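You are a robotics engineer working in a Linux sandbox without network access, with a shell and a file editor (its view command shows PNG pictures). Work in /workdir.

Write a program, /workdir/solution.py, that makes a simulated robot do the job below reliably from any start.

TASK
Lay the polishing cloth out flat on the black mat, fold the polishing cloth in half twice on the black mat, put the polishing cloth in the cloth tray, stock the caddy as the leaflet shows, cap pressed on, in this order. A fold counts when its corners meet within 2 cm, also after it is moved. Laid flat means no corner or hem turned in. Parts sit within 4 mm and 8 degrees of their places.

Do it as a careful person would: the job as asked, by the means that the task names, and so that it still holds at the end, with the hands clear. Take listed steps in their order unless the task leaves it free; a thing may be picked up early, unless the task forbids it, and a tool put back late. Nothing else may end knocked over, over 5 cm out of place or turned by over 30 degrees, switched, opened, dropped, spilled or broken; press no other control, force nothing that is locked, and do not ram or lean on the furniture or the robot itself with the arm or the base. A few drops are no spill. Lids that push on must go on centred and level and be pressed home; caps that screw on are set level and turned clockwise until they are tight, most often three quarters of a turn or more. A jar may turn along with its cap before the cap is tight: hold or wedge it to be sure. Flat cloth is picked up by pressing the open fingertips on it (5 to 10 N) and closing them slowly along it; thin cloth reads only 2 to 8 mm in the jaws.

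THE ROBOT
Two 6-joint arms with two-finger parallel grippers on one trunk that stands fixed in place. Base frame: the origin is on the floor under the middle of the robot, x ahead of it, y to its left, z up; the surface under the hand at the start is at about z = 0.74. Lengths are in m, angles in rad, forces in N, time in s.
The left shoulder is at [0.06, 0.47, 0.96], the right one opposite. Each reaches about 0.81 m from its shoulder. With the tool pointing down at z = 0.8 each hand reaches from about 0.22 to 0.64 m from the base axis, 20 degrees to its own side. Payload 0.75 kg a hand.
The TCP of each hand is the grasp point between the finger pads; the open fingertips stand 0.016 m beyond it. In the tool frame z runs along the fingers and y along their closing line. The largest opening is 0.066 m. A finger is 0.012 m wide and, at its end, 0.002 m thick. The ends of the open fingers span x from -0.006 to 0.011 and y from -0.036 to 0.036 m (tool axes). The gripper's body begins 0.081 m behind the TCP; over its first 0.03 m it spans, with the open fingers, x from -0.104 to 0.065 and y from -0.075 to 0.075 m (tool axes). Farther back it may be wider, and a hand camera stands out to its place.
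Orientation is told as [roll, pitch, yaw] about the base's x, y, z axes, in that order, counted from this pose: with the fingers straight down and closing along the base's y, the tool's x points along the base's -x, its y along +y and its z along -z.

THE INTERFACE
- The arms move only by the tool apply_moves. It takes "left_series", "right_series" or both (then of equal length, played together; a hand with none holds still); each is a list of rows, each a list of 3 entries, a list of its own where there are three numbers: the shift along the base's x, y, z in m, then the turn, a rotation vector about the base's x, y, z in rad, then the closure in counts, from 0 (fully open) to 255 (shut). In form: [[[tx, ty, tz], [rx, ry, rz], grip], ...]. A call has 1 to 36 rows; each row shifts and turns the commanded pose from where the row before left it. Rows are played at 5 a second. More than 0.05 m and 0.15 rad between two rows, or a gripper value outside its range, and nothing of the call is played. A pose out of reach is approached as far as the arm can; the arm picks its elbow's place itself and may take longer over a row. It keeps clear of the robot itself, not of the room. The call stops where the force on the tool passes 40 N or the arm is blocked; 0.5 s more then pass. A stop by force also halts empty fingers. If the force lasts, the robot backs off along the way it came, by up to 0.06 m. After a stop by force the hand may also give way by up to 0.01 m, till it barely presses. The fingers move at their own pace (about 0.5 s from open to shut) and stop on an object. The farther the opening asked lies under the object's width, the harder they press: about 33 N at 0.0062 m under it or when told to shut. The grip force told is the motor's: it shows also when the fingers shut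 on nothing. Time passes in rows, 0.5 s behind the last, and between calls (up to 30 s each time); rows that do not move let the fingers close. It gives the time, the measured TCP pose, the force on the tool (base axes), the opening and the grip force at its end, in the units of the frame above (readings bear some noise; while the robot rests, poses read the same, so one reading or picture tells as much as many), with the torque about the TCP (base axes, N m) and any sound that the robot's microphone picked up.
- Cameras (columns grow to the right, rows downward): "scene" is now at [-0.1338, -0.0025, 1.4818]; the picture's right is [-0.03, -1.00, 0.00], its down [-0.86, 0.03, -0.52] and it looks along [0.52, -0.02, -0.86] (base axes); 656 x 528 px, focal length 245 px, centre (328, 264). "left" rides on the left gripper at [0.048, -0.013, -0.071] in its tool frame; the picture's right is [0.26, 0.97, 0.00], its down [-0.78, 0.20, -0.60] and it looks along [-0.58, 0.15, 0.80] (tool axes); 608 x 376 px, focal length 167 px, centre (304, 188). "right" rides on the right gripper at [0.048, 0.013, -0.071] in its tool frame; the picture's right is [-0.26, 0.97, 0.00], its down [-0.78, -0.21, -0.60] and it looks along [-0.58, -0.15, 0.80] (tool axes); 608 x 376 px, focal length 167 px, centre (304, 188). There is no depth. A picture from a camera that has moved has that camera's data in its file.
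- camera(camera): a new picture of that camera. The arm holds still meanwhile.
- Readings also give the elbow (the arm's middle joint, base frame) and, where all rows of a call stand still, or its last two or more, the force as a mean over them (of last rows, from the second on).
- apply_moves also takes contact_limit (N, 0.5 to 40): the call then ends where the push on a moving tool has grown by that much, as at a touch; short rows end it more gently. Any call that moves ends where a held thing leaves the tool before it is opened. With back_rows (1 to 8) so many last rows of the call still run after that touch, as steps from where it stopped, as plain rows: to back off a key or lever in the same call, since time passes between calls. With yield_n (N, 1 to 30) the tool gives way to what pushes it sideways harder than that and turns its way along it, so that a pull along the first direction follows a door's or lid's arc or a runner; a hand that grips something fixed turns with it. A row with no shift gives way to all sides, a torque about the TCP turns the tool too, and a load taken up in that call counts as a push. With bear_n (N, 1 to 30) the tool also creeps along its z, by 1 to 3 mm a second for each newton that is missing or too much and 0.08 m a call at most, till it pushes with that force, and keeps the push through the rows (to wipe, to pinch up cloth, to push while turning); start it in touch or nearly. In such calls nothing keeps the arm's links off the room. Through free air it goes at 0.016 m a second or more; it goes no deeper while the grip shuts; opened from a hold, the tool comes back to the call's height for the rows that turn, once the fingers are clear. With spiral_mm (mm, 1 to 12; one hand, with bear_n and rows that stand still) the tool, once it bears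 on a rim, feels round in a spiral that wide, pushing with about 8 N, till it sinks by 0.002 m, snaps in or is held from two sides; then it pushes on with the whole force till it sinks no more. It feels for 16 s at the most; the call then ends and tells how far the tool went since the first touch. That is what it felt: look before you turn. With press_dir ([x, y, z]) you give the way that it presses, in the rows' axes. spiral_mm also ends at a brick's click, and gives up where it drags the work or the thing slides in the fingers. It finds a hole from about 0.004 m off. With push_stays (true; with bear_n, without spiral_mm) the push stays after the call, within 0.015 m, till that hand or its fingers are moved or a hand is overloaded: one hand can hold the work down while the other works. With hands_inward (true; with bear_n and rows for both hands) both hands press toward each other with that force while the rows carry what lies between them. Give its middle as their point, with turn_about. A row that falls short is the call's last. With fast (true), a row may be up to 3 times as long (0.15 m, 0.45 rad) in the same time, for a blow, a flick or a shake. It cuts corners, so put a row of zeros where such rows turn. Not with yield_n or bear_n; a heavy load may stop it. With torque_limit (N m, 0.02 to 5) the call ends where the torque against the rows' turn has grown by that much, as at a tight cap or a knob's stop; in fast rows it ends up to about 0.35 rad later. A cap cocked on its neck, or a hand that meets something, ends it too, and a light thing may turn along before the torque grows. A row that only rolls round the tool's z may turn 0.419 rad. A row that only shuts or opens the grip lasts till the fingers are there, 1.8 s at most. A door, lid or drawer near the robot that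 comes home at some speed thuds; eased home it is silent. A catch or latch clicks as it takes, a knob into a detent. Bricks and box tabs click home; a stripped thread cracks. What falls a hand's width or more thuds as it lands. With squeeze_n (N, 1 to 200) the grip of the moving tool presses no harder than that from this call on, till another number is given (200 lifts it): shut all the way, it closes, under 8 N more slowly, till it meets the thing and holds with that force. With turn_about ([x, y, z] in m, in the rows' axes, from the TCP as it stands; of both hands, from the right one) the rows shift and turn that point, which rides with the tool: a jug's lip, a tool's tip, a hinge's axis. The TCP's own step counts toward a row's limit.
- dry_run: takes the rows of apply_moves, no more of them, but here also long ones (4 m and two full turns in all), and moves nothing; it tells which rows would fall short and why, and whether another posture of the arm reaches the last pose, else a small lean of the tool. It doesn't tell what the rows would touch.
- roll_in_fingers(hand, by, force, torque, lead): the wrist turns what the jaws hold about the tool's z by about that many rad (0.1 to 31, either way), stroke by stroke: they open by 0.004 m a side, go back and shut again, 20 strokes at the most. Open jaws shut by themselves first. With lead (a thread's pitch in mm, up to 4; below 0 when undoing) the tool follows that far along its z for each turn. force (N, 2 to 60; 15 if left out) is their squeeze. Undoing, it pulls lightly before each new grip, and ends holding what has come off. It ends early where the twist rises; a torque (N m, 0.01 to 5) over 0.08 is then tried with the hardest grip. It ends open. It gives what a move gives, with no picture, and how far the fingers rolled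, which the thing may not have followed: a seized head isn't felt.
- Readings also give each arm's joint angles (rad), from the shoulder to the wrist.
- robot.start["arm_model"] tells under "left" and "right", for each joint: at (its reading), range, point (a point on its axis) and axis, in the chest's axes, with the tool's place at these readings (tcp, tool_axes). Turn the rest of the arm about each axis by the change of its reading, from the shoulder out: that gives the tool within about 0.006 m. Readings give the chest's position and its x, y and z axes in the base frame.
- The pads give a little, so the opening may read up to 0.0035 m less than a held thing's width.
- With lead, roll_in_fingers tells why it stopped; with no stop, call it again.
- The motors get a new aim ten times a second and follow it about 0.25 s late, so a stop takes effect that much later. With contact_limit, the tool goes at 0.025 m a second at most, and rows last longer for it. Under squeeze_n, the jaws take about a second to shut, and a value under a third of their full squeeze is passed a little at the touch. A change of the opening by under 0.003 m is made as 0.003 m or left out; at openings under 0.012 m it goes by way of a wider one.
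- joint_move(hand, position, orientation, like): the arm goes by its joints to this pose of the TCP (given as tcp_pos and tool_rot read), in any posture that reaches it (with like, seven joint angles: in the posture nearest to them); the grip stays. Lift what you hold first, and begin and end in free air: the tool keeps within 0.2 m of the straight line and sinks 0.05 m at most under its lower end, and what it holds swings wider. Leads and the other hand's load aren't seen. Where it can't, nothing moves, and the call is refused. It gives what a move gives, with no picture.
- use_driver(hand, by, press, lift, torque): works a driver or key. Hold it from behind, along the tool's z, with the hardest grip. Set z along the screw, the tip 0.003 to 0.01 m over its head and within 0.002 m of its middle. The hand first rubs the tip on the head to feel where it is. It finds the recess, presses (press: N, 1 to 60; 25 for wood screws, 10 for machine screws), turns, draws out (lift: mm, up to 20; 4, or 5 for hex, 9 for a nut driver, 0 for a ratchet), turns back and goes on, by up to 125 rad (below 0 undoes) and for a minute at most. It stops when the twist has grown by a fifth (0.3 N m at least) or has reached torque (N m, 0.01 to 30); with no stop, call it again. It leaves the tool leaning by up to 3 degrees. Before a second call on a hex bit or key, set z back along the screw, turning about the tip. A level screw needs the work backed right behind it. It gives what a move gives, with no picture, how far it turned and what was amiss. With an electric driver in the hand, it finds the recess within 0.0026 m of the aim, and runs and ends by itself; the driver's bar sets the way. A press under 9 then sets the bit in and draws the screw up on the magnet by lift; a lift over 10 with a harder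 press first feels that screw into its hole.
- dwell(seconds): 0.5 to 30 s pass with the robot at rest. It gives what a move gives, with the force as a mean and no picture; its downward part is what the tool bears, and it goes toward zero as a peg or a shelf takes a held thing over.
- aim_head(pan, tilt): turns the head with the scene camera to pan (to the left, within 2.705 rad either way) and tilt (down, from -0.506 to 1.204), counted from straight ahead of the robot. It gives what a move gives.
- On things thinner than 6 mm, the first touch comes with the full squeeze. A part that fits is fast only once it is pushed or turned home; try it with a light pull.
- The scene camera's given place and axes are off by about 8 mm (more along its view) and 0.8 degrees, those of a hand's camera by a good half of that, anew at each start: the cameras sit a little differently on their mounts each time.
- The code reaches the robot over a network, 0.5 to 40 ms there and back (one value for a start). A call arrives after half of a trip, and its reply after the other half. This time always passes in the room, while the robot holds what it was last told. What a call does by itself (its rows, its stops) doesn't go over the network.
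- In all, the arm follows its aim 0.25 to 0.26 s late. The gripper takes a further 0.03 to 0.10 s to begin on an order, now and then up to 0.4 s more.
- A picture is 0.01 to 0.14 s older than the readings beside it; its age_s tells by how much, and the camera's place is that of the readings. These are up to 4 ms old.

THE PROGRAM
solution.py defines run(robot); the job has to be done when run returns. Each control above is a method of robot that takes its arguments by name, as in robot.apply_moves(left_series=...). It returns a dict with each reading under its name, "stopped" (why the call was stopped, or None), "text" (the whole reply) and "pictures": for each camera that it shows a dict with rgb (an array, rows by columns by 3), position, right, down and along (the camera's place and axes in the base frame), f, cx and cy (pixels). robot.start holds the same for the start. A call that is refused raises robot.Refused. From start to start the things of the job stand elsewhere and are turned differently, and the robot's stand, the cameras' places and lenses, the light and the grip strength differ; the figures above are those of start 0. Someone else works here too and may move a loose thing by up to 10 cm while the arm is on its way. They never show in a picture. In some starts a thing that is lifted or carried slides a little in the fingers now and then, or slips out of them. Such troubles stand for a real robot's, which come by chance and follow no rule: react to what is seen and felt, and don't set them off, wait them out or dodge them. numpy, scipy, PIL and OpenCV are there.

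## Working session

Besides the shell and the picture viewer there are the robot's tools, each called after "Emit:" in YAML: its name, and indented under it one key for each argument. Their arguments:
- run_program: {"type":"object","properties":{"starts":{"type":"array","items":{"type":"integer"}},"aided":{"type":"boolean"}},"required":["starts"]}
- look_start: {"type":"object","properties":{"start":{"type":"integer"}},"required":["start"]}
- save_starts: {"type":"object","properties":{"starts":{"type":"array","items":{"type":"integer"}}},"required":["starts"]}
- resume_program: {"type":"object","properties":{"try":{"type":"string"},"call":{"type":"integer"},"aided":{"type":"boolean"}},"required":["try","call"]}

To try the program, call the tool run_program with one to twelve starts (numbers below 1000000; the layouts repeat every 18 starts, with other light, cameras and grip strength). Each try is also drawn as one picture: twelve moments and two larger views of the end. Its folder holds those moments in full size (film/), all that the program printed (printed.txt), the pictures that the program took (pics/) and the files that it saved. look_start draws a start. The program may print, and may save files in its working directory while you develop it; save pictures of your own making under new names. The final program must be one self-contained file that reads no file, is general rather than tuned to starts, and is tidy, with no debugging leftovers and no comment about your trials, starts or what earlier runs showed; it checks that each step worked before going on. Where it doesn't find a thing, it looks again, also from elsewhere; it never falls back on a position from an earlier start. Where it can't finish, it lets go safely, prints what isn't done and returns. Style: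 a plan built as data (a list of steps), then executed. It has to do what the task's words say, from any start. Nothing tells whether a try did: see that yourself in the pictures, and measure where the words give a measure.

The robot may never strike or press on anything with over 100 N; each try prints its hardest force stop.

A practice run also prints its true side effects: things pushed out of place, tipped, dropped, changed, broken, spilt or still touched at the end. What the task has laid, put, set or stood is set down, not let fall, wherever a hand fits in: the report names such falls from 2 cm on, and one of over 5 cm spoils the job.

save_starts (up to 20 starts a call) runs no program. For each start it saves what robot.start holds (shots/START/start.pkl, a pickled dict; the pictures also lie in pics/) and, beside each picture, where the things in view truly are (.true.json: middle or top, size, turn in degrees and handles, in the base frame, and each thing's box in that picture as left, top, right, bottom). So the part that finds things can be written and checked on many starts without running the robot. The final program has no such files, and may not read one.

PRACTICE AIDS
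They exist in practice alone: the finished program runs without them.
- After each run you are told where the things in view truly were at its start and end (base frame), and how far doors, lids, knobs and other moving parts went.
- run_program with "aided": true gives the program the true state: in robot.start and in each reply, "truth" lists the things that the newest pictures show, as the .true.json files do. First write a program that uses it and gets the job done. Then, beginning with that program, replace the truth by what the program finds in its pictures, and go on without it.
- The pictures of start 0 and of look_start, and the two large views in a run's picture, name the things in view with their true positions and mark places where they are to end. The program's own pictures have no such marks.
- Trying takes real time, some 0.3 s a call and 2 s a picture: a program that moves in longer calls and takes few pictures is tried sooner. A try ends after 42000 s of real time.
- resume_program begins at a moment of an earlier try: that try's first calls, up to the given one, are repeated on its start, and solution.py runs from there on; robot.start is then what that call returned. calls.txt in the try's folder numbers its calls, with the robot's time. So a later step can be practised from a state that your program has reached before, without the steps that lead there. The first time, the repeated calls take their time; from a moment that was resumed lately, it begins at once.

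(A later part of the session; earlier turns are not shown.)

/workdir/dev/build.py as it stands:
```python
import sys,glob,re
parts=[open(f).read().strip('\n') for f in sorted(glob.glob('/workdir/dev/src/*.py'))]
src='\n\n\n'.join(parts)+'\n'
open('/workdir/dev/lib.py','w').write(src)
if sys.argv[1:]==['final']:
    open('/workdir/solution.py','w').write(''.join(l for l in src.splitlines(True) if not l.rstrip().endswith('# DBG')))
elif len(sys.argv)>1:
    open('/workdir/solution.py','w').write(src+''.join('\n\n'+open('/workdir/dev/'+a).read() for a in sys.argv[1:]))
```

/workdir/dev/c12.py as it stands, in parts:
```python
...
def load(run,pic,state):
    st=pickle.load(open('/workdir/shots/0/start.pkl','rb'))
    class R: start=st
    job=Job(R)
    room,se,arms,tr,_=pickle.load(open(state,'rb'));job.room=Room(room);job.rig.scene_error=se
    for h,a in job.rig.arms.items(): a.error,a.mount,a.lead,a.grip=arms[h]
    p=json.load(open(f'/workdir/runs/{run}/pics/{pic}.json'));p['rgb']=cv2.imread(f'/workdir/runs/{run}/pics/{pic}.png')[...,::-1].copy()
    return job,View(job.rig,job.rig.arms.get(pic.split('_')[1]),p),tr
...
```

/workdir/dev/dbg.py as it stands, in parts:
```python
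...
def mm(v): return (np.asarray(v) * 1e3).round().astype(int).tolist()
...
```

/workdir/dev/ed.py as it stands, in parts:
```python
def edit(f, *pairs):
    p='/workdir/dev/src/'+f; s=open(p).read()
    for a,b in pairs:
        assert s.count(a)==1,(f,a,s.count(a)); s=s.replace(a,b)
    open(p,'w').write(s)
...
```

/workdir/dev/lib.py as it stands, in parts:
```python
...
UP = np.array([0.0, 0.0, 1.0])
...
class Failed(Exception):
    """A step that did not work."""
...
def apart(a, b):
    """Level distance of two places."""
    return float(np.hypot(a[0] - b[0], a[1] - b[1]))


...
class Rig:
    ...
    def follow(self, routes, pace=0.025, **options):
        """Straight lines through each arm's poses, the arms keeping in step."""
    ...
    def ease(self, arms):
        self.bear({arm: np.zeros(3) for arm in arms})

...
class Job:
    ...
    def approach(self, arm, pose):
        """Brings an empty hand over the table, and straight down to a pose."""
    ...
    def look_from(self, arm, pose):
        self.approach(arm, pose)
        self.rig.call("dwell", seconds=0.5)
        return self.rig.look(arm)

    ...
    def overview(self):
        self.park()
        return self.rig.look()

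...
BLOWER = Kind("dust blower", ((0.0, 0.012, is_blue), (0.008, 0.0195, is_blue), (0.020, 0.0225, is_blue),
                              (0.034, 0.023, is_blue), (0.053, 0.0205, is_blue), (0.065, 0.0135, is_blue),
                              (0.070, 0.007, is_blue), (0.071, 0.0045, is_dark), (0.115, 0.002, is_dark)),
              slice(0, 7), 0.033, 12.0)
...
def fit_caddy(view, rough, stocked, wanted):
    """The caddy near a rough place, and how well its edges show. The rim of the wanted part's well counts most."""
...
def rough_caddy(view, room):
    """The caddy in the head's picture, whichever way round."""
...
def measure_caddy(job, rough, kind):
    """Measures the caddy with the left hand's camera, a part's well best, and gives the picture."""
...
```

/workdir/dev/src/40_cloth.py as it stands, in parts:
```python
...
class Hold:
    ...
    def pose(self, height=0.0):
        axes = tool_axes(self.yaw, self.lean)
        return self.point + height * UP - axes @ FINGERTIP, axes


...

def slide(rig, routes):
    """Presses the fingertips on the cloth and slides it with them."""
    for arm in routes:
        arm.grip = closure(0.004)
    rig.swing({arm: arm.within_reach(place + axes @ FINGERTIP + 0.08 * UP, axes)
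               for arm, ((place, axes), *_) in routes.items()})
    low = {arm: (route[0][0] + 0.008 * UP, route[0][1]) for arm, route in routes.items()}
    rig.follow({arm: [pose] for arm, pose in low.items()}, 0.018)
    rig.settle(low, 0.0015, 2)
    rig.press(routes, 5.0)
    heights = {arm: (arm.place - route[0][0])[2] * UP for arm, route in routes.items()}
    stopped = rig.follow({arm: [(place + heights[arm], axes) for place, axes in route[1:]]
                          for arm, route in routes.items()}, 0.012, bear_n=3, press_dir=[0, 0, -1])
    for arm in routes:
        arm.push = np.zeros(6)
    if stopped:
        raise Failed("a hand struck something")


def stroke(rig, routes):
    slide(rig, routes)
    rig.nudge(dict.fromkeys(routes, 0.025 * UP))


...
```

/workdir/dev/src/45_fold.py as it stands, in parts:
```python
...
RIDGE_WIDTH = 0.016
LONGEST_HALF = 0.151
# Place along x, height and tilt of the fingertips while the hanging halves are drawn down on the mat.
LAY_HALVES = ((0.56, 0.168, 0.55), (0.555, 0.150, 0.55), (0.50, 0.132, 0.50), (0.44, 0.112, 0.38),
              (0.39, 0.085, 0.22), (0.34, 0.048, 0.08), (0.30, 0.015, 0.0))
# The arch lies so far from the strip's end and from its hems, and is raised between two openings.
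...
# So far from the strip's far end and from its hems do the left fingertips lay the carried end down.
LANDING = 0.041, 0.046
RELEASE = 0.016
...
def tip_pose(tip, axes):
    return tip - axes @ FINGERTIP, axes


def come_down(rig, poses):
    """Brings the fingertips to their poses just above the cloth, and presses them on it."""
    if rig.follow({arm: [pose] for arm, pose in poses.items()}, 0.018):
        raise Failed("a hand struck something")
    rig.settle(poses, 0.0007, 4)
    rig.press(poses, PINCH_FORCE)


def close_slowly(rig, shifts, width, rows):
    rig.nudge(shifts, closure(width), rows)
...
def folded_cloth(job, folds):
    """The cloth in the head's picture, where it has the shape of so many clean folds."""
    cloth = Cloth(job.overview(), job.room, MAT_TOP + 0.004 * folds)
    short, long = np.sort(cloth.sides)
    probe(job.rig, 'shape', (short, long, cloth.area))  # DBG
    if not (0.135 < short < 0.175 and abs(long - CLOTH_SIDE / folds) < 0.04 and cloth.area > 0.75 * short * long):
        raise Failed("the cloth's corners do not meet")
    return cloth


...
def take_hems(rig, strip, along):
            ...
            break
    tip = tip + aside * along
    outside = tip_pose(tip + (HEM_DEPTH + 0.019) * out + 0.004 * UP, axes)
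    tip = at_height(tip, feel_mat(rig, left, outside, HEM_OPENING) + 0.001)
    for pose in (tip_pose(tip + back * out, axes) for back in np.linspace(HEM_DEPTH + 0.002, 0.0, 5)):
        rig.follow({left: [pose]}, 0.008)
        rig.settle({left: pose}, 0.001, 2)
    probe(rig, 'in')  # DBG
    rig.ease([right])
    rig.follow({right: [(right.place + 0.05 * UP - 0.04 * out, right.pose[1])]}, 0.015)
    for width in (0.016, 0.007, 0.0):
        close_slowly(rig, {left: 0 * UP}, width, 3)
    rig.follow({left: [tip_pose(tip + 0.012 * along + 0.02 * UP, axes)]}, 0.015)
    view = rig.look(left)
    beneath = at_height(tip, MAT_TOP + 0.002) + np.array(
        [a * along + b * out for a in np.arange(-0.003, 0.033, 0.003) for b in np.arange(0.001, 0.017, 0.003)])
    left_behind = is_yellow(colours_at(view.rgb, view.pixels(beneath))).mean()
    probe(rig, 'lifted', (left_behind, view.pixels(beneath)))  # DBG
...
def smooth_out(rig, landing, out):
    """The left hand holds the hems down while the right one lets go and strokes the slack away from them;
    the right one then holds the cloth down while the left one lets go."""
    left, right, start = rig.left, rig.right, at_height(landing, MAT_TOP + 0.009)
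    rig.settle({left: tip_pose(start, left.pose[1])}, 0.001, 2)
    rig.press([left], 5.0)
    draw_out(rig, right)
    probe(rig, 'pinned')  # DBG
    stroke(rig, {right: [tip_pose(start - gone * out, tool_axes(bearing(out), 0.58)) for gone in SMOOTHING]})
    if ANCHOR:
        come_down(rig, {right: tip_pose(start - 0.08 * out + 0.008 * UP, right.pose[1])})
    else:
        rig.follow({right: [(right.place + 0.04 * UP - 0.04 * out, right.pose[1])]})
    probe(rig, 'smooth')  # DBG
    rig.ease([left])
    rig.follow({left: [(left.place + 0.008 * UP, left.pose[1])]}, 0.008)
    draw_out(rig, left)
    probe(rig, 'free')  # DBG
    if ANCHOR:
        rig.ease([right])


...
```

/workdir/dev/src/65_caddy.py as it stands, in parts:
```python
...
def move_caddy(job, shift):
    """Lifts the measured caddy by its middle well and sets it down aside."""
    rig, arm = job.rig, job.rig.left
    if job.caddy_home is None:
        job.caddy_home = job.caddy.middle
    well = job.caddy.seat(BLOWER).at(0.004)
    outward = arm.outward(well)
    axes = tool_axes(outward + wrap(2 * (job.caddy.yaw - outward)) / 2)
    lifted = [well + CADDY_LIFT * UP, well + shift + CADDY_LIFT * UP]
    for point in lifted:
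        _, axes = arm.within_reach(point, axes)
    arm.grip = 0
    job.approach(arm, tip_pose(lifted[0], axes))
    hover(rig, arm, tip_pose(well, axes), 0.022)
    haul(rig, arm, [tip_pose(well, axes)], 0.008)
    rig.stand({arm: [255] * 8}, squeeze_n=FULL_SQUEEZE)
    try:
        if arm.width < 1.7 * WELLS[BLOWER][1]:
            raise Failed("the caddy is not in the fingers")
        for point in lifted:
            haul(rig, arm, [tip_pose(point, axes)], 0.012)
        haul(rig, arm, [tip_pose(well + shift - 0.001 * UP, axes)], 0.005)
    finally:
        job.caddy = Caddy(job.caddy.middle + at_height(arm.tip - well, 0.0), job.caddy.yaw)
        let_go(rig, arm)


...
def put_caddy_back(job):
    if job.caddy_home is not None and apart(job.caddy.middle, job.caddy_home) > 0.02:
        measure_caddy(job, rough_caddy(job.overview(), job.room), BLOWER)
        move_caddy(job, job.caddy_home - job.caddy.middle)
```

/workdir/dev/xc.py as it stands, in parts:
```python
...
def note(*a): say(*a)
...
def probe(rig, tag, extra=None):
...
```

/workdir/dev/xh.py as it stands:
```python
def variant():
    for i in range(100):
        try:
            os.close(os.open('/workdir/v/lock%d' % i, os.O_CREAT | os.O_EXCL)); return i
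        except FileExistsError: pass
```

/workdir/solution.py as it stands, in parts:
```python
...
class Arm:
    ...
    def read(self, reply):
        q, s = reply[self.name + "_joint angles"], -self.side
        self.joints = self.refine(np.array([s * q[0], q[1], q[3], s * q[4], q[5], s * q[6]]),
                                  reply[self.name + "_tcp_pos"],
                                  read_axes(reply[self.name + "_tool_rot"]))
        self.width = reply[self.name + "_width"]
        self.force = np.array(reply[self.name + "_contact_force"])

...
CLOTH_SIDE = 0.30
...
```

```bash
cd /workdir && cat dev/src/50_things.py
```

```text
# ---------------------------------------------------------------- the caddy and its parts

def is_blue(c):
    return (c[..., 2] > 1.22 * c[..., 1]) & (c[..., 2] > 1.8 * c[..., 0]) & (c[..., 2] > 28)


def is_red(c):
    return (c[..., 1] < 0.42 * c[..., 0]) & (c[..., 0] > 24)


def is_amber(c):
    return (c[..., 1] > 0.34 * c[..., 0]) & (c[..., 1] < 0.72 * c[..., 0]) & (c[..., 2] < 0.62 * c[..., 1])


def is_brown(c):
    return is_amber(c) & (c[..., 0] > 24) & (c[..., 0] < 128)


def is_orange(c):
    return is_amber(c) & (c[..., 0] > 80)


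def is_dark(c):
    return c.max(-1) < 70


@dataclass(frozen=True)
class Kind:
    """A round thing: rows of height, radius and the colour up to the next row; the rows of
    the mark that it is found by; and where and how hard it is gripped."""
    name: str
    profile: tuple
    mark: slice = None
    grip_height: float = 0.0
    squeeze: float = 0.0

    @property
    def height(self):
        return self.profile[-1][0]

    @property
    def radius(self):
        return max(row[1] for row in self.profile)

    def slices(self, step):
        """Heights and radii at even steps."""
        heights = np.linspace(0.0, self.height, int(self.height / step) + 2)
        return heights, np.interp(heights, *list(zip(*self.profile))[:2])


BOTTLE = Kind("dropper bottle", ((0.0, 0.015, is_brown), (0.016, 0.015, is_pale), (0.047, 0.015, is_brown),
                                 (0.053, 0.0145, is_brown), (0.059, 0.008, is_brown), (0.062, 0.007, is_pale),
                                 (0.080, 0.002, is_pale)), slice(2, 6), 0.042, 12.0)
BLOWER = Kind("dust blower", ((0.0, 0.012, is_blue), (0.008, 0.0195, is_blue), (0.020, 0.0225, is_blue),
                              (0.034, 0.023, is_blue), (0.053, 0.0205, is_blue), (0.065, 0.0135, is_blue),
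                              (0.070, 0.007, is_blue), (0.071, 0.0045, is_dark), (0.115, 0.002, is_dark)),
              slice(0, 7), 0.033, 12.0)
TUBE = Kind("swab tube", ((0.0, 0.0105, is_pale), (0.069, 0.0105, is_pale), (0.070, 0.0115, is_orange),
                          (0.081, 0.0115, is_orange)), slice(2, 4), 0.066, 12.0)
CAP = Kind("dropper cap", ((0.0, 0.01, is_red), (0.024, 0.0095, is_red)), slice(0, 2), 0.012, FULL_SQUEEZE)
KINDS = BOTTLE, CAP, BLOWER, TUBE
CAP_SEAT = 0.062
CADDY_SIDES = np.array([0.161, 0.071])
CADDY_PLATE = 0.010
WELL_FLOOR = 0.012
WELL_RIM = 0.032
WELL_WALL = 0.0035
# Place along the caddy and inner radius.
WELLS = {BOTTLE: (-0.0528, 0.0165), BLOWER: (0.0045, 0.0247), TUBE: (0.0587, 0.0117)}
ROUND = np.array([heading(a) for a in np.linspace(0, 2 * np.pi, 24, endpoint=False)])


@dataclass
class Part:
    """A round thing's place: the middle of its foot, and the way to its top."""
    kind: Kind
    foot: np.ndarray
    axis: np.ndarray

    @classmethod
    def resting(cls, kind, middle, floor, yaw=None):
        """Standing, or lying toward `yaw`, with its mark's middle above `middle`."""
        if yaw is None:
            return cls(kind, at_height(middle, floor), UP)
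        height = np.mean([row[0] for row in kind.profile[kind.mark]])
        return cls(kind, at_height(middle, floor + kind.radius) - height * heading(yaw), heading(yaw))

    @property
    def upright(self):
        return self.axis[2] > 0.9

    def at(self, height):
        return self.foot + np.multiply.outer(height, self.axis)

    def spokes(self):
        first = unit(np.cross(self.axis, [1.0, 0.0, 0.0] if self.upright else UP))
        return ROUND @ np.array([first, np.cross(self.axis, first), self.axis])

    def mark_points(self):
        return np.concatenate([self.at(h) + r * self.spokes() for h, r, _ in self.kind.profile[self.kind.mark]])

    def balls(self):
        heights, radii = self.kind.slices(0.01)
        return self.at(np.clip(heights, radii / 2, self.kind.height - radii / 2)), radii

    def gaps(self, points):
        """How far the points lie from the part."""
        heights, radii = self.kind.slices(0.004)
        along = (points - self.foot) @ self.axis
        out = np.linalg.norm(points - self.at(along), axis=1)
        return np.hypot(along[:, None] - heights, np.maximum(out[:, None] - radii, 0.0)).min(1)

    def likeness(self, view):
        """The share of its visible skin that has the right colour in the picture."""
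        rows = self.kind.profile + ((self.kind.height, 0.0, None),)
        spokes, hits, weights = self.spokes(), [], []
        for (h0, r0, colour), (h1, r1, _) in zip(rows, rows[1:]):
            normals = (h1 - h0) * spokes + (r0 - r1) * self.axis
            for share in (0.2, 0.5, 0.8):
                h, r = h0 + share * (h1 - h0), r0 + share * (r1 - r0)
                points = self.at(h) + r * spokes
                facing = normals @ unit(view.place - self.at(h))
                shown = facing > 0.3 * np.linalg.norm(normals[0])
                hits.append(colour(view.colours(points[shown])))
                weights.append(r * facing[shown])
        return float(np.concatenate(hits) @ np.concatenate(weights) / np.concatenate(weights).sum())


def hollowness(view, cap):
    """Above zero where the cap's foot shows a dark hole, below zero where its top does."""
    way = np.sign(cap.axis @ (view.place - cap.at(CAP.height / 2)))
    end = cap.at(CAP.height * (way > 0))
    middle, ring = (np.median(view.colours(end + radius * cap.spokes())[:, 0]) for radius in (0.002, 0.008))
    return -way * np.log((ring + 3) / (middle + 3))


def nozzle_offset(view, blower):
    """How far the dark root of the blower's nozzle lies from its place on the blue bulb."""
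    shifts = np.array([(x, y, 0.0) for x, y in itertools.product(np.arange(-0.014, 0.0145, 0.001), repeat=2)])
    rings = blower.at(0.071) + shifts[:, None, None] + np.multiply.outer([0.002, 0.0035, 0.006, 0.007], ROUND)
    return np.linalg.norm(shifts[np.argmax(is_blue(view.colours(rings)).mean(2) @ [-1, -1, 1, 1])])


def mark_reach(view, blob, colour):
    """How far a coloured blob reaches in the picture toward all sides, finer than a pixel."""
    tint = view.balanced @ ([0.0, -1.1, 1.0] if colour is is_blue else [1.0, -1.25, 0.0])
    near = cv2.dilate(blob.astype(np.uint8), np.ones((5, 5))) > 0
    pixels = (np.argwhere(near)[:, None, ::-1] + np.mgrid[-1:2, -1:2].reshape(2, -1).T / 3).reshape(-1, 2)
    core = np.argwhere(ndimage.binary_erosion(blob))[:, ::-1]
    return (np.r_[pixels[sample(tint, pixels) > 0.3 * np.median(tint[blob])], core] @ ROUND[:, :2].T).max(0)


def fit_mark(view, reach, placed, guess):
    """Varies the numbers that `placed` turns into a part till its mark covers the blob."""
    def miss(numbers):
        model = (view.pixels(placed(numbers[1:]).mark_points()) @ ROUND[:, :2].T).max(0)
        return np.r_[model + numbers[0] - reach, numbers[0] + 0.5]
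    fit = least_squares(miss, np.r_[0.0, guess], loss="cauchy", f_scale=0.7, x_scale="jac", max_nfev=30)
    return placed(fit.x[1:]), float(np.median(np.abs(fit.fun)))


def find_part(view, kind, floor_at, allowed, may_lie=True):
    """The likeliest part of a kind in a picture, standing or lying at an allowed place, or None."""
    mark = kind.profile[kind.mark]
    colour, height, best = mark[0][2], np.mean([row[0] for row in mark]), (0.55, None)
    for blob in blobs(colour(view.balanced), 5)[:25]:
        pixel, guesses = np.argwhere(blob).mean(0)[::-1], []
        for yaw in [None, *np.arange(0.0, 6.2 * may_lie, np.pi / 6)]:
            floor = floor_at(view.on_level(pixel, TABLE + height))
            middle = view.on_level(pixel, floor + (height if yaw is None else kind.radius))
            if allowed(middle):
                part = Part.resting(kind, middle, floor, yaw)
                area = cv2.contourArea(cv2.convexHull(view.pixels(part.mark_points()).astype(np.float32)))
                if 0.2 < blob.sum() / area < 1.7:
                    guesses.append((part.likeness(view) + 0.1 * part.upright, floor, middle, yaw))
        for _, floor, middle, yaw in sorted(guesses, key=first_item, reverse=True)[:7 if kind is CAP else 2]:
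            part, miss = fit_mark(view, mark_reach(view, blob, colour),
                                  lambda n: Part.resting(kind, n, floor, *n[2:]),
                                  middle[:2] if yaw is None else np.r_[middle[:2], yaw])
            miss *= np.linalg.norm(part.foot - view.place) / view.f
            best = max(best, (part.likeness(view) + 0.15 * (part.upright != (kind is CAP and may_lie)) - miss / 0.008, part), key=first_item)
    return best[1]


@dataclass
class Caddy:
    """The middle of the caddy's underside, and the way from the bottle's well to the tube's."""
    middle: np.ndarray
    yaw: float

    def seat(self, kind):
        """A part in its place."""
        if kind is CAP:
            return Part(CAP, self.seat(BOTTLE).at(CAP_SEAT), UP)
        return Part(kind, self.middle + WELLS[kind][0] * heading(self.yaw) + WELL_FLOOR * UP, UP)

    def wells(self):
        return [Part(Kind("well", ((0.0, inner + WELL_WALL), (WELL_RIM, inner + WELL_WALL))),
                     self.middle + along * heading(self.yaw), UP) for along, inner in WELLS.values()]


def caddy_edges():
    """The plate's outline and the wells' inner rims: points, ways to the bright side, and whose they are."""
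    edges = [(np.r_[(way / 2 + s * np.cross(UP, way))[:2] * CADDY_SIDES, CADDY_PLATE], -way, "plate")
             for way in quarters(0.0) for s in np.linspace(-0.45, 0.45, 12)]
    edges += [([along, 0.0, WELL_RIM] + inner * way, way, kind.name) for kind, (along, inner) in WELLS.items() for way in ROUND]
    return [np.array(column) for column in zip(*edges)]


def fit_caddy(view, rough, stocked, wanted):
    """The caddy near a rough place, and how well its edges show. The rim of the wanted part's well counts most."""
    light = np.log(view.balanced[..., 0] + 8.0)
    points, ways, owners = caddy_edges()

    def in_sight(pose):
        caddy = Caddy(at_height(pose, rough.middle[2]), pose[2])
        ends = caddy.middle + points @ rot_z(caddy.yaw).T
        rays = np.linspace(ends, (ends + view.place) / 2, 16).reshape(-1, 3)
        gaps = np.min([caddy.seat(kind).gaps(rays) for kind in stocked] + [np.ones(len(rays))], 0)
        return (gaps.reshape(16, -1).min(0) > 0.002) & view.shows(view.pixels(ends))

    def best_near(pose, steps, counts, reach, weights):
        poses = pose + np.array(list(itertools.product(*(step * np.arange(-n, n + 1) for step, n in zip(steps, counts)))))
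        turns = np.array([rot_z(yaw).T for yaw in poses[:, 2]])
        origins = np.c_[poses[:, :2], np.full(len(poses), rough.middle[2])][:, None]
        bright, dim = (sample(light, view.pixels(origins + (points + side * reach * ways) @ turns)) for side in (1, -1))
        scores = np.tanh((bright - dim) / 0.4) @ weights / max(weights.sum(), 1)
        return scores.max(), poses[scores.argmax()]

    fits = []
    for yaw in (rough.yaw, rough.yaw + np.pi):
        pose = np.r_[rough.middle[:2], yaw]
        for step, count, reach in ((0.004, 6, 0.004), (0.0015, 3, 0.002), (0.0005, 3, 0.0015)):
            score, pose = best_near(pose, (step, step, 15 * step), (count,) * 3, reach, in_sight(pose))
        caddy = Caddy(at_height(pose, rough.middle[2]), pose[2])
        fits.append((score + 0.5 * (BOTTLE in stocked) * caddy.seat(BOTTLE).likeness(view), score, pose))
    _, score, pose = max(fits, key=first_item)
    _, pose = best_near(pose, (0.00025, 0.00025, 0.0), (6, 6, 0), 0.0012,
                        in_sight(pose) * np.where(owners == wanted.name, 1.0, 0.2))
    return Caddy(at_height(pose, rough.middle[2]), pose[2]), float(score)


def rough_caddy(view, room):
    """The caddy in the head's picture, whichever way round."""
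    plan = table_plan(view, room, TABLE + 0.014, 0.002)
    white = ndimage.binary_fill_holes(ndimage.binary_closing(is_pale(plan.balanced) | is_blue(plan.balanced), iterations=3))
    best = (1.0, None)
    for part in blobs(ndimage.binary_opening(white & (plan.places[..., 1] < room.left), iterations=5), 1500):
        middle, yaw, sides = box_around(plan.outline(part))
        miss = np.abs(np.sort(sides)[::-1] - CADDY_SIDES - 0.008).max() / 0.045
        yaw += np.pi / 2 * (sides[1] > sides[0])
        on_mat = room.mat_margin(middle + np.outer([-0.07, 0.07], heading(yaw))).max() > 0
        best = min(best, (miss, Caddy(at_height(middle, TABLE + 0.001 * on_mat), yaw)), key=first_item)
    return best[1]


def find_leaflet(view, room):
    """The nearest corner and the far left corner of the room that the leaflet takes up."""
    plan = Plan(view, TABLE, (room.mat[0] + 0.15, room.right + 0.02), (room.far - 0.03, room.left), 0.003)
    for part in blobs(ndimage.binary_opening(is_pale(plan.balanced), iterations=3), 600):
        places = plan.places[part]
        if places[:, 0].max() > room.far - 0.07 and np.ptp(places[:, 1]) > 0.2:
            return places.min(0), np.array([room.far, places[:, 1].max(), TABLE + 0.28])
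    return np.array([room.far, room.right, TABLE]), np.array([room.far, room.left, TABLE + 0.28])
```

```bash
cd /workdir && cat dev/src/30_see.py; ls runs | tail -40
```

```text
# ---------------------------------------------------------------- seeing the things

TRAY_SIDE = 0.22
TRAY_FLOOR = TABLE + 0.004
TRAY_RIM = TABLE + 0.024


class Plan:
    """A picture redrawn as seen from above, on one level."""

    def __init__(self, view, z, low, high, step=0.001):
        self.low, self.step, self.z = np.asarray(low, float)[:2], step, z
        xs, ys = (np.arange(low[k], high[k], step) for k in (0, 1))
        self.places = np.dstack(np.meshgrid(xs, ys, [z], indexing="ij"))
        pixels = view.pixels(self.places).astype(np.float32)
        seen = view.shows(pixels) & ((self.places - view.place) @ view.axes[:, 2] > 0.01)
        self.rgb, self.balanced = (cv2.remap(image, pixels, None, cv2.INTER_CUBIC).astype(np.float32) * seen[..., None]
                                   for image in (view.rgb, view.balanced))

    def outline(self, mask):
        contours, _ = cv2.findContours(mask.astype(np.uint8), cv2.RETR_EXTERNAL, cv2.CHAIN_APPROX_NONE)
        contour = max(contours, key=cv2.contourArea)[:, 0, ::-1]
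        return np.c_[self.low + self.step * contour, np.full(len(contour), self.z)]

    def at(self, image, points):
        cells = (np.asarray(points)[..., :2] - self.low) / self.step
        return ndimage.map_coordinates(image.astype(np.float32), np.moveaxis(cells, -1, 0), order=1)


def table_plan(view, room, z, step=0.001):
    return Plan(view, z, (room.near - 0.01, room.right), (room.far - 0.12, room.left + 0.08), step)


def blobs(mask, least):
    """The mask's connected parts of at least `least` pixels, largest first."""
    count, labels, stats, _ = cv2.connectedComponentsWithStats(mask.astype(np.uint8))
    order = sorted(range(1, count), key=lambda k: -stats[k, 4])
    return [labels == k for k in order if stats[k, 4] >= least]


def is_yellow(c):
    r, g, b = c[..., 0], c[..., 1], c[..., 2]
    return (g > 0.64 * r) & (g < 1.08 * r) & (b < 0.47 * g) & (r > 40)


def is_pale(c):
    r, g, b = c[..., 0], c[..., 1], c[..., 2]
    return (b > 0.52 * r) & (b < 0.97 * r) & (g > 0.76 * r) & (g < 1.16 * r) & (r > 85)


def box_around(points):
    """The least rectangle round level points: middle, yaw of its first side, and sides."""
    (x, y), sides, angle = cv2.minAreaRect((points[:, :2] * 1000).astype(np.float32))
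    return np.array([x / 1000, y / 1000, points[0, 2]]), np.radians(angle), np.array(sides) / 1000


@dataclass
class Tip:
    """A corner of the cloth's outline, the ways of its two edges, and how unlike a hem's corner it is."""
    place: np.ndarray
    ways: list
    doubt: float


class Cloth:
    """The cloth's outline from above. Its corners run near left, near right, far right, far left;
    each lags behind a corner of the box round the outline, and a hem runs from it to the next."""

    def __init__(self, view, room, z=MAT_TOP + 0.001):
        self.plan = plan = table_plan(view, room, z)
        parts = blobs(is_yellow(plan.rgb), 4000)
        if not parts:
            raise Failed("the cloth is not in view")
        tint = np.minimum(plan.rgb[..., 0], plan.rgb[..., 1]) - plan.rgb[..., 2]
        rim = cv2.dilate(parts[0].astype(np.uint8), np.ones((5, 5))) > 0
        core = cv2.erode(parts[0].astype(np.uint8), np.ones((7, 7))) > 0
        self.mask = ndimage.binary_fill_holes(blobs(core | rim & (tint > 0.48 * np.median(tint[parts[0]])), 1)[0])
        self.outline = plan.outline(self.mask)
        self.area = self.mask.sum() * plan.step ** 2
        self.middle = plan.places[self.mask].mean(0)
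        self.centre, yaw, sides = box_around(self.outline)
        quarter = int(np.round(yaw / (np.pi / 2)))
        self.yaw, self.sides = yaw - quarter * np.pi / 2, np.roll(sides, quarter)
        self.ahead, self.leftward = heading(self.yaw), heading(self.yaw + np.pi / 2)
        normals = quarters(self.yaw) * np.tile(self.sides, 2)[:, None] / 2
        box = self.centre + normals + np.roll(normals, 1, 0)
        self.depth = ndimage.distance_transform_edt(self.mask) * plan.step
        if self.area < min(OPEN_AREA, 0.85 * sides.prod()):
            self.yaw = room.mat_yaw
        diagonals = quarters(self.yaw) + np.roll(quarters(self.yaw), 1, 0)
        self.corners = np.array([self.outline[np.argmax(self.outline @ d)] + 0.001 * d for d in diagonals])
        self.hems = np.linalg.norm(np.roll(self.corners, -1, 0) - self.corners, axis=1)
        self.lags = np.linalg.norm(box - self.corners, axis=1)

    @property
    def is_flat(self):
        """All four corners are out, and no hem is turned in."""
        edges = np.roll(self.corners, -1, 0) - self.corners
        inside = np.abs(np.cross(self.outline[:, None] - self.corners, edges)[..., 2] / self.hems).min(1)
        square = [tip.place for tip in self.tips() if tip.doubt < 1.6]
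        return (self.hems.min() > 0.285 and self.area > 0.086 and inside.max() < 0.016
                and all(any(apart(corner, place) < 0.01 for place in square) for corner in self.corners))

    def tips(self):
        """Points of the outline that look like a corner of the hem."""
        smooth = ndimage.gaussian_filter1d(self.outline, 1.5, axis=0, mode="wrap")
        run = np.r_[0.0, np.cumsum(np.linalg.norm(np.diff(smooth, axis=0), axis=1))]
        ring = np.stack([np.interp(np.arange(0.0, run[-1], 0.001), run, c) for c in smooth.T], 1)
        back, on = np.roll(ring, 24, 0) - ring, np.roll(ring, -24, 0) - ring
        sense = np.sign(np.cross(ring, np.roll(ring, -1, 0))[:, 2].sum())
        angles = np.arctan2(sense * np.cross(on, back)[:, 2], (on * back).sum(1)) % (2 * np.pi)
        tips = []
        for k in np.nonzero((angles == ndimage.minimum_filter1d(angles, 41, mode="wrap")) & (angles < 2.25))[0]:
            legs = [ring[(k + side * np.arange(7, 38)) % len(ring)] for side in (-1, 1)]
            ways = [unit(leg[-8:].mean(0) - leg[:8].mean(0)) for leg in legs]
            bent = sum(np.std(np.cross(leg, way)[:, 2]) for leg, way in zip(legs, ways))
            doubt = abs(np.arccos(np.clip(ways[0] @ ways[1], -1, 1)) - np.pi / 2) / 0.35 + bent / 0.002
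            tips.append(Tip(ring[k] - 0.002 * unit(ways[0] + ways[1]), ways, doubt))
        return tips

    def free_mat(self, room, beyond=0.0):
        """For each place of the plan, how far it is from the mat's edge and from other things."""
        plan = self.plan
        inside = room.mat_margin(plan.places) > 0
        bare = inside & ~ndimage.binary_dilation(self.mask, iterations=5)
        bright = plan.rgb.max(-1)
        things = ndimage.binary_opening(bare & (bright > 1.9 * np.percentile(bright[bare], 30)), iterations=3)
        things |= ndimage.binary_opening(~inside & ~self.mask & is_pale(plan.balanced), iterations=3)
        return ndimage.distance_transform_edt((room.mat_margin(plan.places) > -beyond) & ~things) * plan.step

    def rim(self, start, way):
        """Where a line from a point in the cloth leaves it."""
        line = start + np.arange(0.0, 0.45, 0.001)[:, None] * way
        return line[np.nonzero(self.plan.at(self.mask, line) > 0.5)[0].max(initial=0)]


def find_tray(view, room):
    """The tray's middle on its floor, and its yaw."""
    plan = Plan(view, TRAY_RIM, (room.near - 0.01, room.right + 0.01), (0.7, room.mat[1]), 0.002)
    white = ndimage.binary_fill_holes(ndimage.binary_closing(is_pale(plan.balanced), iterations=2))
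    for part in blobs(cv2.morphologyEx(white.astype(np.uint8), cv2.MORPH_OPEN, np.ones((21, 21))), 8000):
        middle, yaw, sides = box_around(plan.outline(part))
        if np.abs(sides - TRAY_SIDE).max() < 0.03:
            return at_height(middle, TRAY_FLOOR), (yaw + np.pi / 4) % (np.pi / 2) - np.pi / 4
    raise Failed("the tray is not in view")
144_start491
145_start467
146_start352
146_start353
146_start491
147_start344
147_start470
147_start486
148_start503
148_start504
148_start506
148_start509
148_start521
148_start522
148_start524
148_start527
148_start539
148_start540
148_start542
148_start545
149_start503
150_start503
151_start542
152_start542
153_start542
154_start542
155_start542
156_start542
157_start546
157_start547
157_start548
157_start550
157_start557
157_start558
157_start560
157_start575
157_start576
157_start578
157_start594
157_start596
```

```bash
cd /workdir/dev && cat > /tmp/e1.py <<'EOF'
from ed import *
edit('45_fold.py',
 ("LANDING = 0.041, 0.046", "LANDING = 0.039, 0.035"),
 ("""    if ANCHOR:
        come_down(rig, {right: tip_pose(start - 0.08 * out + 0.008 * UP, right.pose[1])})
    else:
        rig.follow({right: [(right.place + 0.04 * UP - 0.04 * out, right.pose[1])]})
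""", """    come_down(rig, {right: tip_pose(start - 0.08 * out + 0.008 * UP, right.pose[1])})
"""),
 ("""    if ANCHOR:
        rig.ease([right])
""", """    rig.ease([right])
"""))
edit('40_cloth.py',
 ("def slide(rig, routes):", "def stroke(rig, routes):"),
 ("""        raise Failed("a hand struck something")


def stroke(rig, routes):
    slide(rig, routes)
""", """        raise Failed("a hand struck something")
"""))
edit('65_caddy.py',
 ("""    if job.caddy_home is None:
        job.caddy_home = job.caddy.middle
    well =""", """    well ="""),
 ("""    job.approach(arm, tip_pose(lifted[0], axes))
""", """    seen, score = fit_caddy(job.look_from(arm, tip_pose(lifted[0], axes)), job.caddy, job.stocked, BLOWER)
    note('hover %.2f' % score, mm(seen.middle - job.caddy.middle))  # DBG
    if score < 0.3 or apart(seen.middle, job.caddy.middle) > 0.008:
        raise Failed("the caddy is not where it was")
    if job.caddy_home is None:
        job.caddy_home = job.caddy.middle
"""),
 ("""    if job.caddy_home is not None and apart(job.caddy.middle, job.caddy_home) > 0.02:
        measure_caddy(job, rough_caddy(job.overview(), job.room), BLOWER)
        move_caddy(job, job.caddy_home - job.caddy.middle)
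""", """    if job.caddy_home is None:
        return
    for _ in range(3):
        measure_caddy(job, rough_caddy(job.overview(), job.room), BLOWER)
        if apart(job.caddy.middle, job.caddy_home) < 0.02:
            return
        move_caddy(job, job.caddy_home - job.caddy.middle)
    raise Failed("the caddy is not back in its place")
"""))
EOF
cat ed.py; PYTHONPATH=. python3 /tmp/e1.py; grep -n "slide(" src/*.py; cat > r18.py <<'EOF'
import pickle,glob,sys,numpy as np
for d in sorted(sum((glob.glob('/workdir/runs/'+a) for a in sys.argv[1:]),[])):
    try: R=pickle.load(open(d+'/res.pkl','rb'))
    except Exception: continue
    s=d.split('/')[-1]
    for r in R:
        if r['tag']=='shape' and r['stage'] in('f1','turn'):
            c=r['c']; g=[np.hypot(*(c[3]-c[0])[:2]),np.hypot(*(c[2]-c[1])[:2])]
            sh,lo,ar=r['extra']
            s+=' | %s %d %d %.2f g %d,%d'%(r['stage'],sh*1e3,lo*1e3,ar/sh/lo,g[0]*1e3,g[1]*1e3)
    print(s)
EOF
python3 r18.py '148*' '157*'
```

```text
def edit(f, *pairs):
    p='/workdir/dev/src/'+f; s=open(p).read()
    for a,b in pairs:
        assert s.count(a)==1,(f,a,s.count(a)); s=s.replace(a,b)
    open(p,'w').write(s)
def swap(f, first, nxt, text):
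    p='/workdir/dev/src/'+f; s=open(p).read(); a=s.index(first); b=s.index(nxt,a+1) if nxt else len(s)
    open(p,'w').write(s[:a]+text+s[b:])
148_start503 | f1 153 311 0.91 g 7,4 | turn 153 311 0.90 g 7,4 | turn 157 310 0.93 g 7,4
148_start504 | f1 164 321 0.87 g 24,39 | turn 164 321 0.87 g 24,39 | turn 164 325 0.87 g 22,40
148_start506
148_start509 | f1 153 314 0.90 g 6,7 | turn 151 314 0.91 g 6,7 | turn 159 316 0.90 g 7,6
148_start521 | f1 157 304 0.90 g 3,2 | turn 156 305 0.91 g 3,2 | turn 158 313 0.91 g 3,3
148_start522 | f1 151 307 0.92 g 5,3 | turn 152 307 0.91 g 5,3 | turn 156 307 0.93 g 2,3
148_start524 | f1 151 309 0.92 g 5,1 | turn 151 309 0.92 g 5,1 | turn 158 312 0.91 g 3,2
148_start527 | f1 153 308 0.91 g 5,1 | turn 152 309 0.91 g 5,1 | turn 159 311 0.91 g 3,2
148_start539 | f1 154 309 0.90 g 8,5 | turn 154 310 0.89 g 8,5 | turn 156 307 0.93 g 6,2
148_start540 | f1 151 308 0.91 g 8,1 | turn 151 308 0.91 g 8,1 | turn 156 306 0.93 g 4,2
148_start542 | f1 152 311 0.92 g 11,7 | turn 152 311 0.92 g 11,7 | turn 158 314 0.91 g 10,7
148_start545 | f1 152 310 0.90 g 4,3 | turn 152 310 0.90 g 4,3 | turn 159 311 0.90 g 3,3
157_start546 | f1 154 312 0.89 g 5,4 | turn 154 312 0.89 g 5,4 | turn 157 310 0.92 g 5,4
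157_start547 | f1 152 312 0.90 g 5,5 | turn 152 312 0.90 g 5,5 | turn 158 312 0.91 g 4,5
157_start548 | f1 153 312 0.91 g 4,2 | turn 153 312 0.91 g 4,2 | turn 158 317 0.91 g 4,3
157_start550 | f1 152 313 0.91 g 6,4 | turn 152 313 0.91 g 6,4 | turn 158 316 0.91 g 5,4
157_start557 | f1 151 309 0.92 g 6,4 | turn 153 309 0.91 g 6,4 | turn 158 310 0.92 g 4,4
157_start558 | f1 149 309 0.93 g 6,3 | turn 150 309 0.93 g 6,3 | turn 157 311 0.91 g 3,3
157_start560 | f1 149 311 0.93 g 7,5 | turn 149 311 0.93 g 7,5 | turn 158 314 0.91 g 6,5
157_start575 | f1 154 314 0.91 g 7,6 | turn 154 314 0.91 g 7,6 | turn 158 318 0.91 g 7,6
157_start576 | f1 156 311 0.89 g 6,2 | turn 156 310 0.90 g 6,2 | turn 158 314 0.91 g 4,1
157_start578 | f1 151 309 0.91 g 6,4 | turn 151 309 0.91 g 6,4 | turn 158 315 0.90 g 7,3
157_start594 | f1 151 312 0.91 g 7,5 | turn 152 312 0.91 g 7,5 | turn 157 312 0.92 g 6,5
157_start596 | f1 154 308 0.90 g 8,4 | turn 155 307 0.90 g 8,4 | turn 157 312 0.91 g 7,3
```

```bash
cd /workdir/dev && cat > r19.py <<'EOF'
import pickle,glob,sys,numpy as np
rows=[]
for d in sorted(sum((glob.glob('/workdir/runs/'+a) for a in sys.argv[1:]),[])):
    try: R=pickle.load(open(d+'/res.pkl','rb'))
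    except Exception: continue
    s=d.split('/')[-1]
    S=[r for r in R if r['tag']=='shape' and r['stage'] in('f2','tray')]
    for r in S[:1]+S[2:][-1:]:
            c=r['c']; W=max(np.linalg.norm(a-b) for a in c for b in c)
            sh,lo,ar=r['extra']
            s+=' | %s %d %d %.2f W%d'%(r['stage'],sh*1e3,lo*1e3,ar/sh/lo,W*1e3)
    print(s)
EOF
python3 r19.py '148*' '157*'
```

```text
148_start503 | f2 152 154 0.94 W24 | tray 156 161 0.91 W15
148_start504 | f2 154 165 0.88 W53 | tray 168 170 0.88 W52
148_start506
148_start509 | f2 143 156 0.92 W8 | tray 153 163 0.93 W10
148_start521 | f2 153 165 0.86 W15 | tray 156 166 0.91 W19
148_start522 | f2 152 155 0.89 W19 | tray 157 162 0.90 W13
148_start524 | f2 153 155 0.87 W18 | tray 160 172 0.90 W20
148_start527 | f2 155 158 0.88 W9 | tray 157 166 0.91 W10
148_start539 | f2 155 156 0.90 W16 | tray 156 159 0.91 W13
148_start540 | f2 152 169 0.86 W29 | tray 162 174 0.88 W40
148_start542 | f2 150 156 0.92 W27 | tray 157 161 0.94 W14
148_start545 | f2 146 157 0.93 W11 | tray 153 165 0.92 W12
157_start546 | f2 149 154 0.93 W13 | tray 158 161 0.93 W15
157_start547 | f2 143 158 0.93 W20 | tray 159 162 0.94 W18
157_start548 | f2 157 163 0.89 W29 | tray 164 168 0.90 W21
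157_start550 | f2 145 156 0.92 W14 | tray 156 161 0.94 W10
157_start557 | f2 143 156 0.91 W9 | tray 155 170 0.90 W13
157_start558 | f2 147 153 0.94 W21 | tray 158 163 0.94 W8
157_start560 | f2 146 154 0.91 W10 | tray 153 162 0.93 W6
157_start575 | f2 152 155 0.92 W16 | tray 156 169 0.92 W13
157_start576 | f2 149 155 0.92 W11 | tray 153 163 0.92 W10
157_start578 | f2 150 157 0.91 W20 | tray 167 169 0.89 W19
157_start594 | f2 151 156 0.94 W29 | tray 157 166 0.93 W20
157_start596 | f2 156 157 0.94 W29 | tray 162 164 0.93 W17
```

```bash
cd /workdir/dev && cat > /tmp/e2.py <<'EOF'
from ed import *
edit('45_fold.py',
 ("LONGEST_HALF = 0.151\n", """LONGEST_HALF = 0.151
# The least and the greatest sides of the cloth after so many clean folds.
FOLDED_SIDES = {1: ((0.135, 0.28), (0.163, 0.323)), 2: ((0.135, 0.14), (0.175, 0.185))}
"""),
 ("""    short, long = np.sort(cloth.sides)
    probe(job.rig, 'shape', (short, long, cloth.area))  # DBG
    if not (0.135 < short < 0.175 and abs(long - CLOTH_SIDE / folds) < 0.04 and cloth.area > 0.75 * short * long):
""", """    sides, (least, greatest) = np.sort(cloth.sides), FOLDED_SIDES[folds]
    probe(job.rig, 'shape', (*sides, cloth.area))  # DBG
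    if (sides < least).any() or (sides > greatest).any() or cloth.area < 0.75 * sides.prod():
"""))
EOF
PYTHONPATH=. python3 /tmp/e2.py; cd /workdir; rm -f v/lock*; python3 dev/build.py dbg.py xh.py xc.py x45.py; python3 -c "import ast;ast.parse(open('solution.py').read())"; df -h /workdir | tail -1
```

```text
/dev/vda        252G  3.7G   78G   5% /
```

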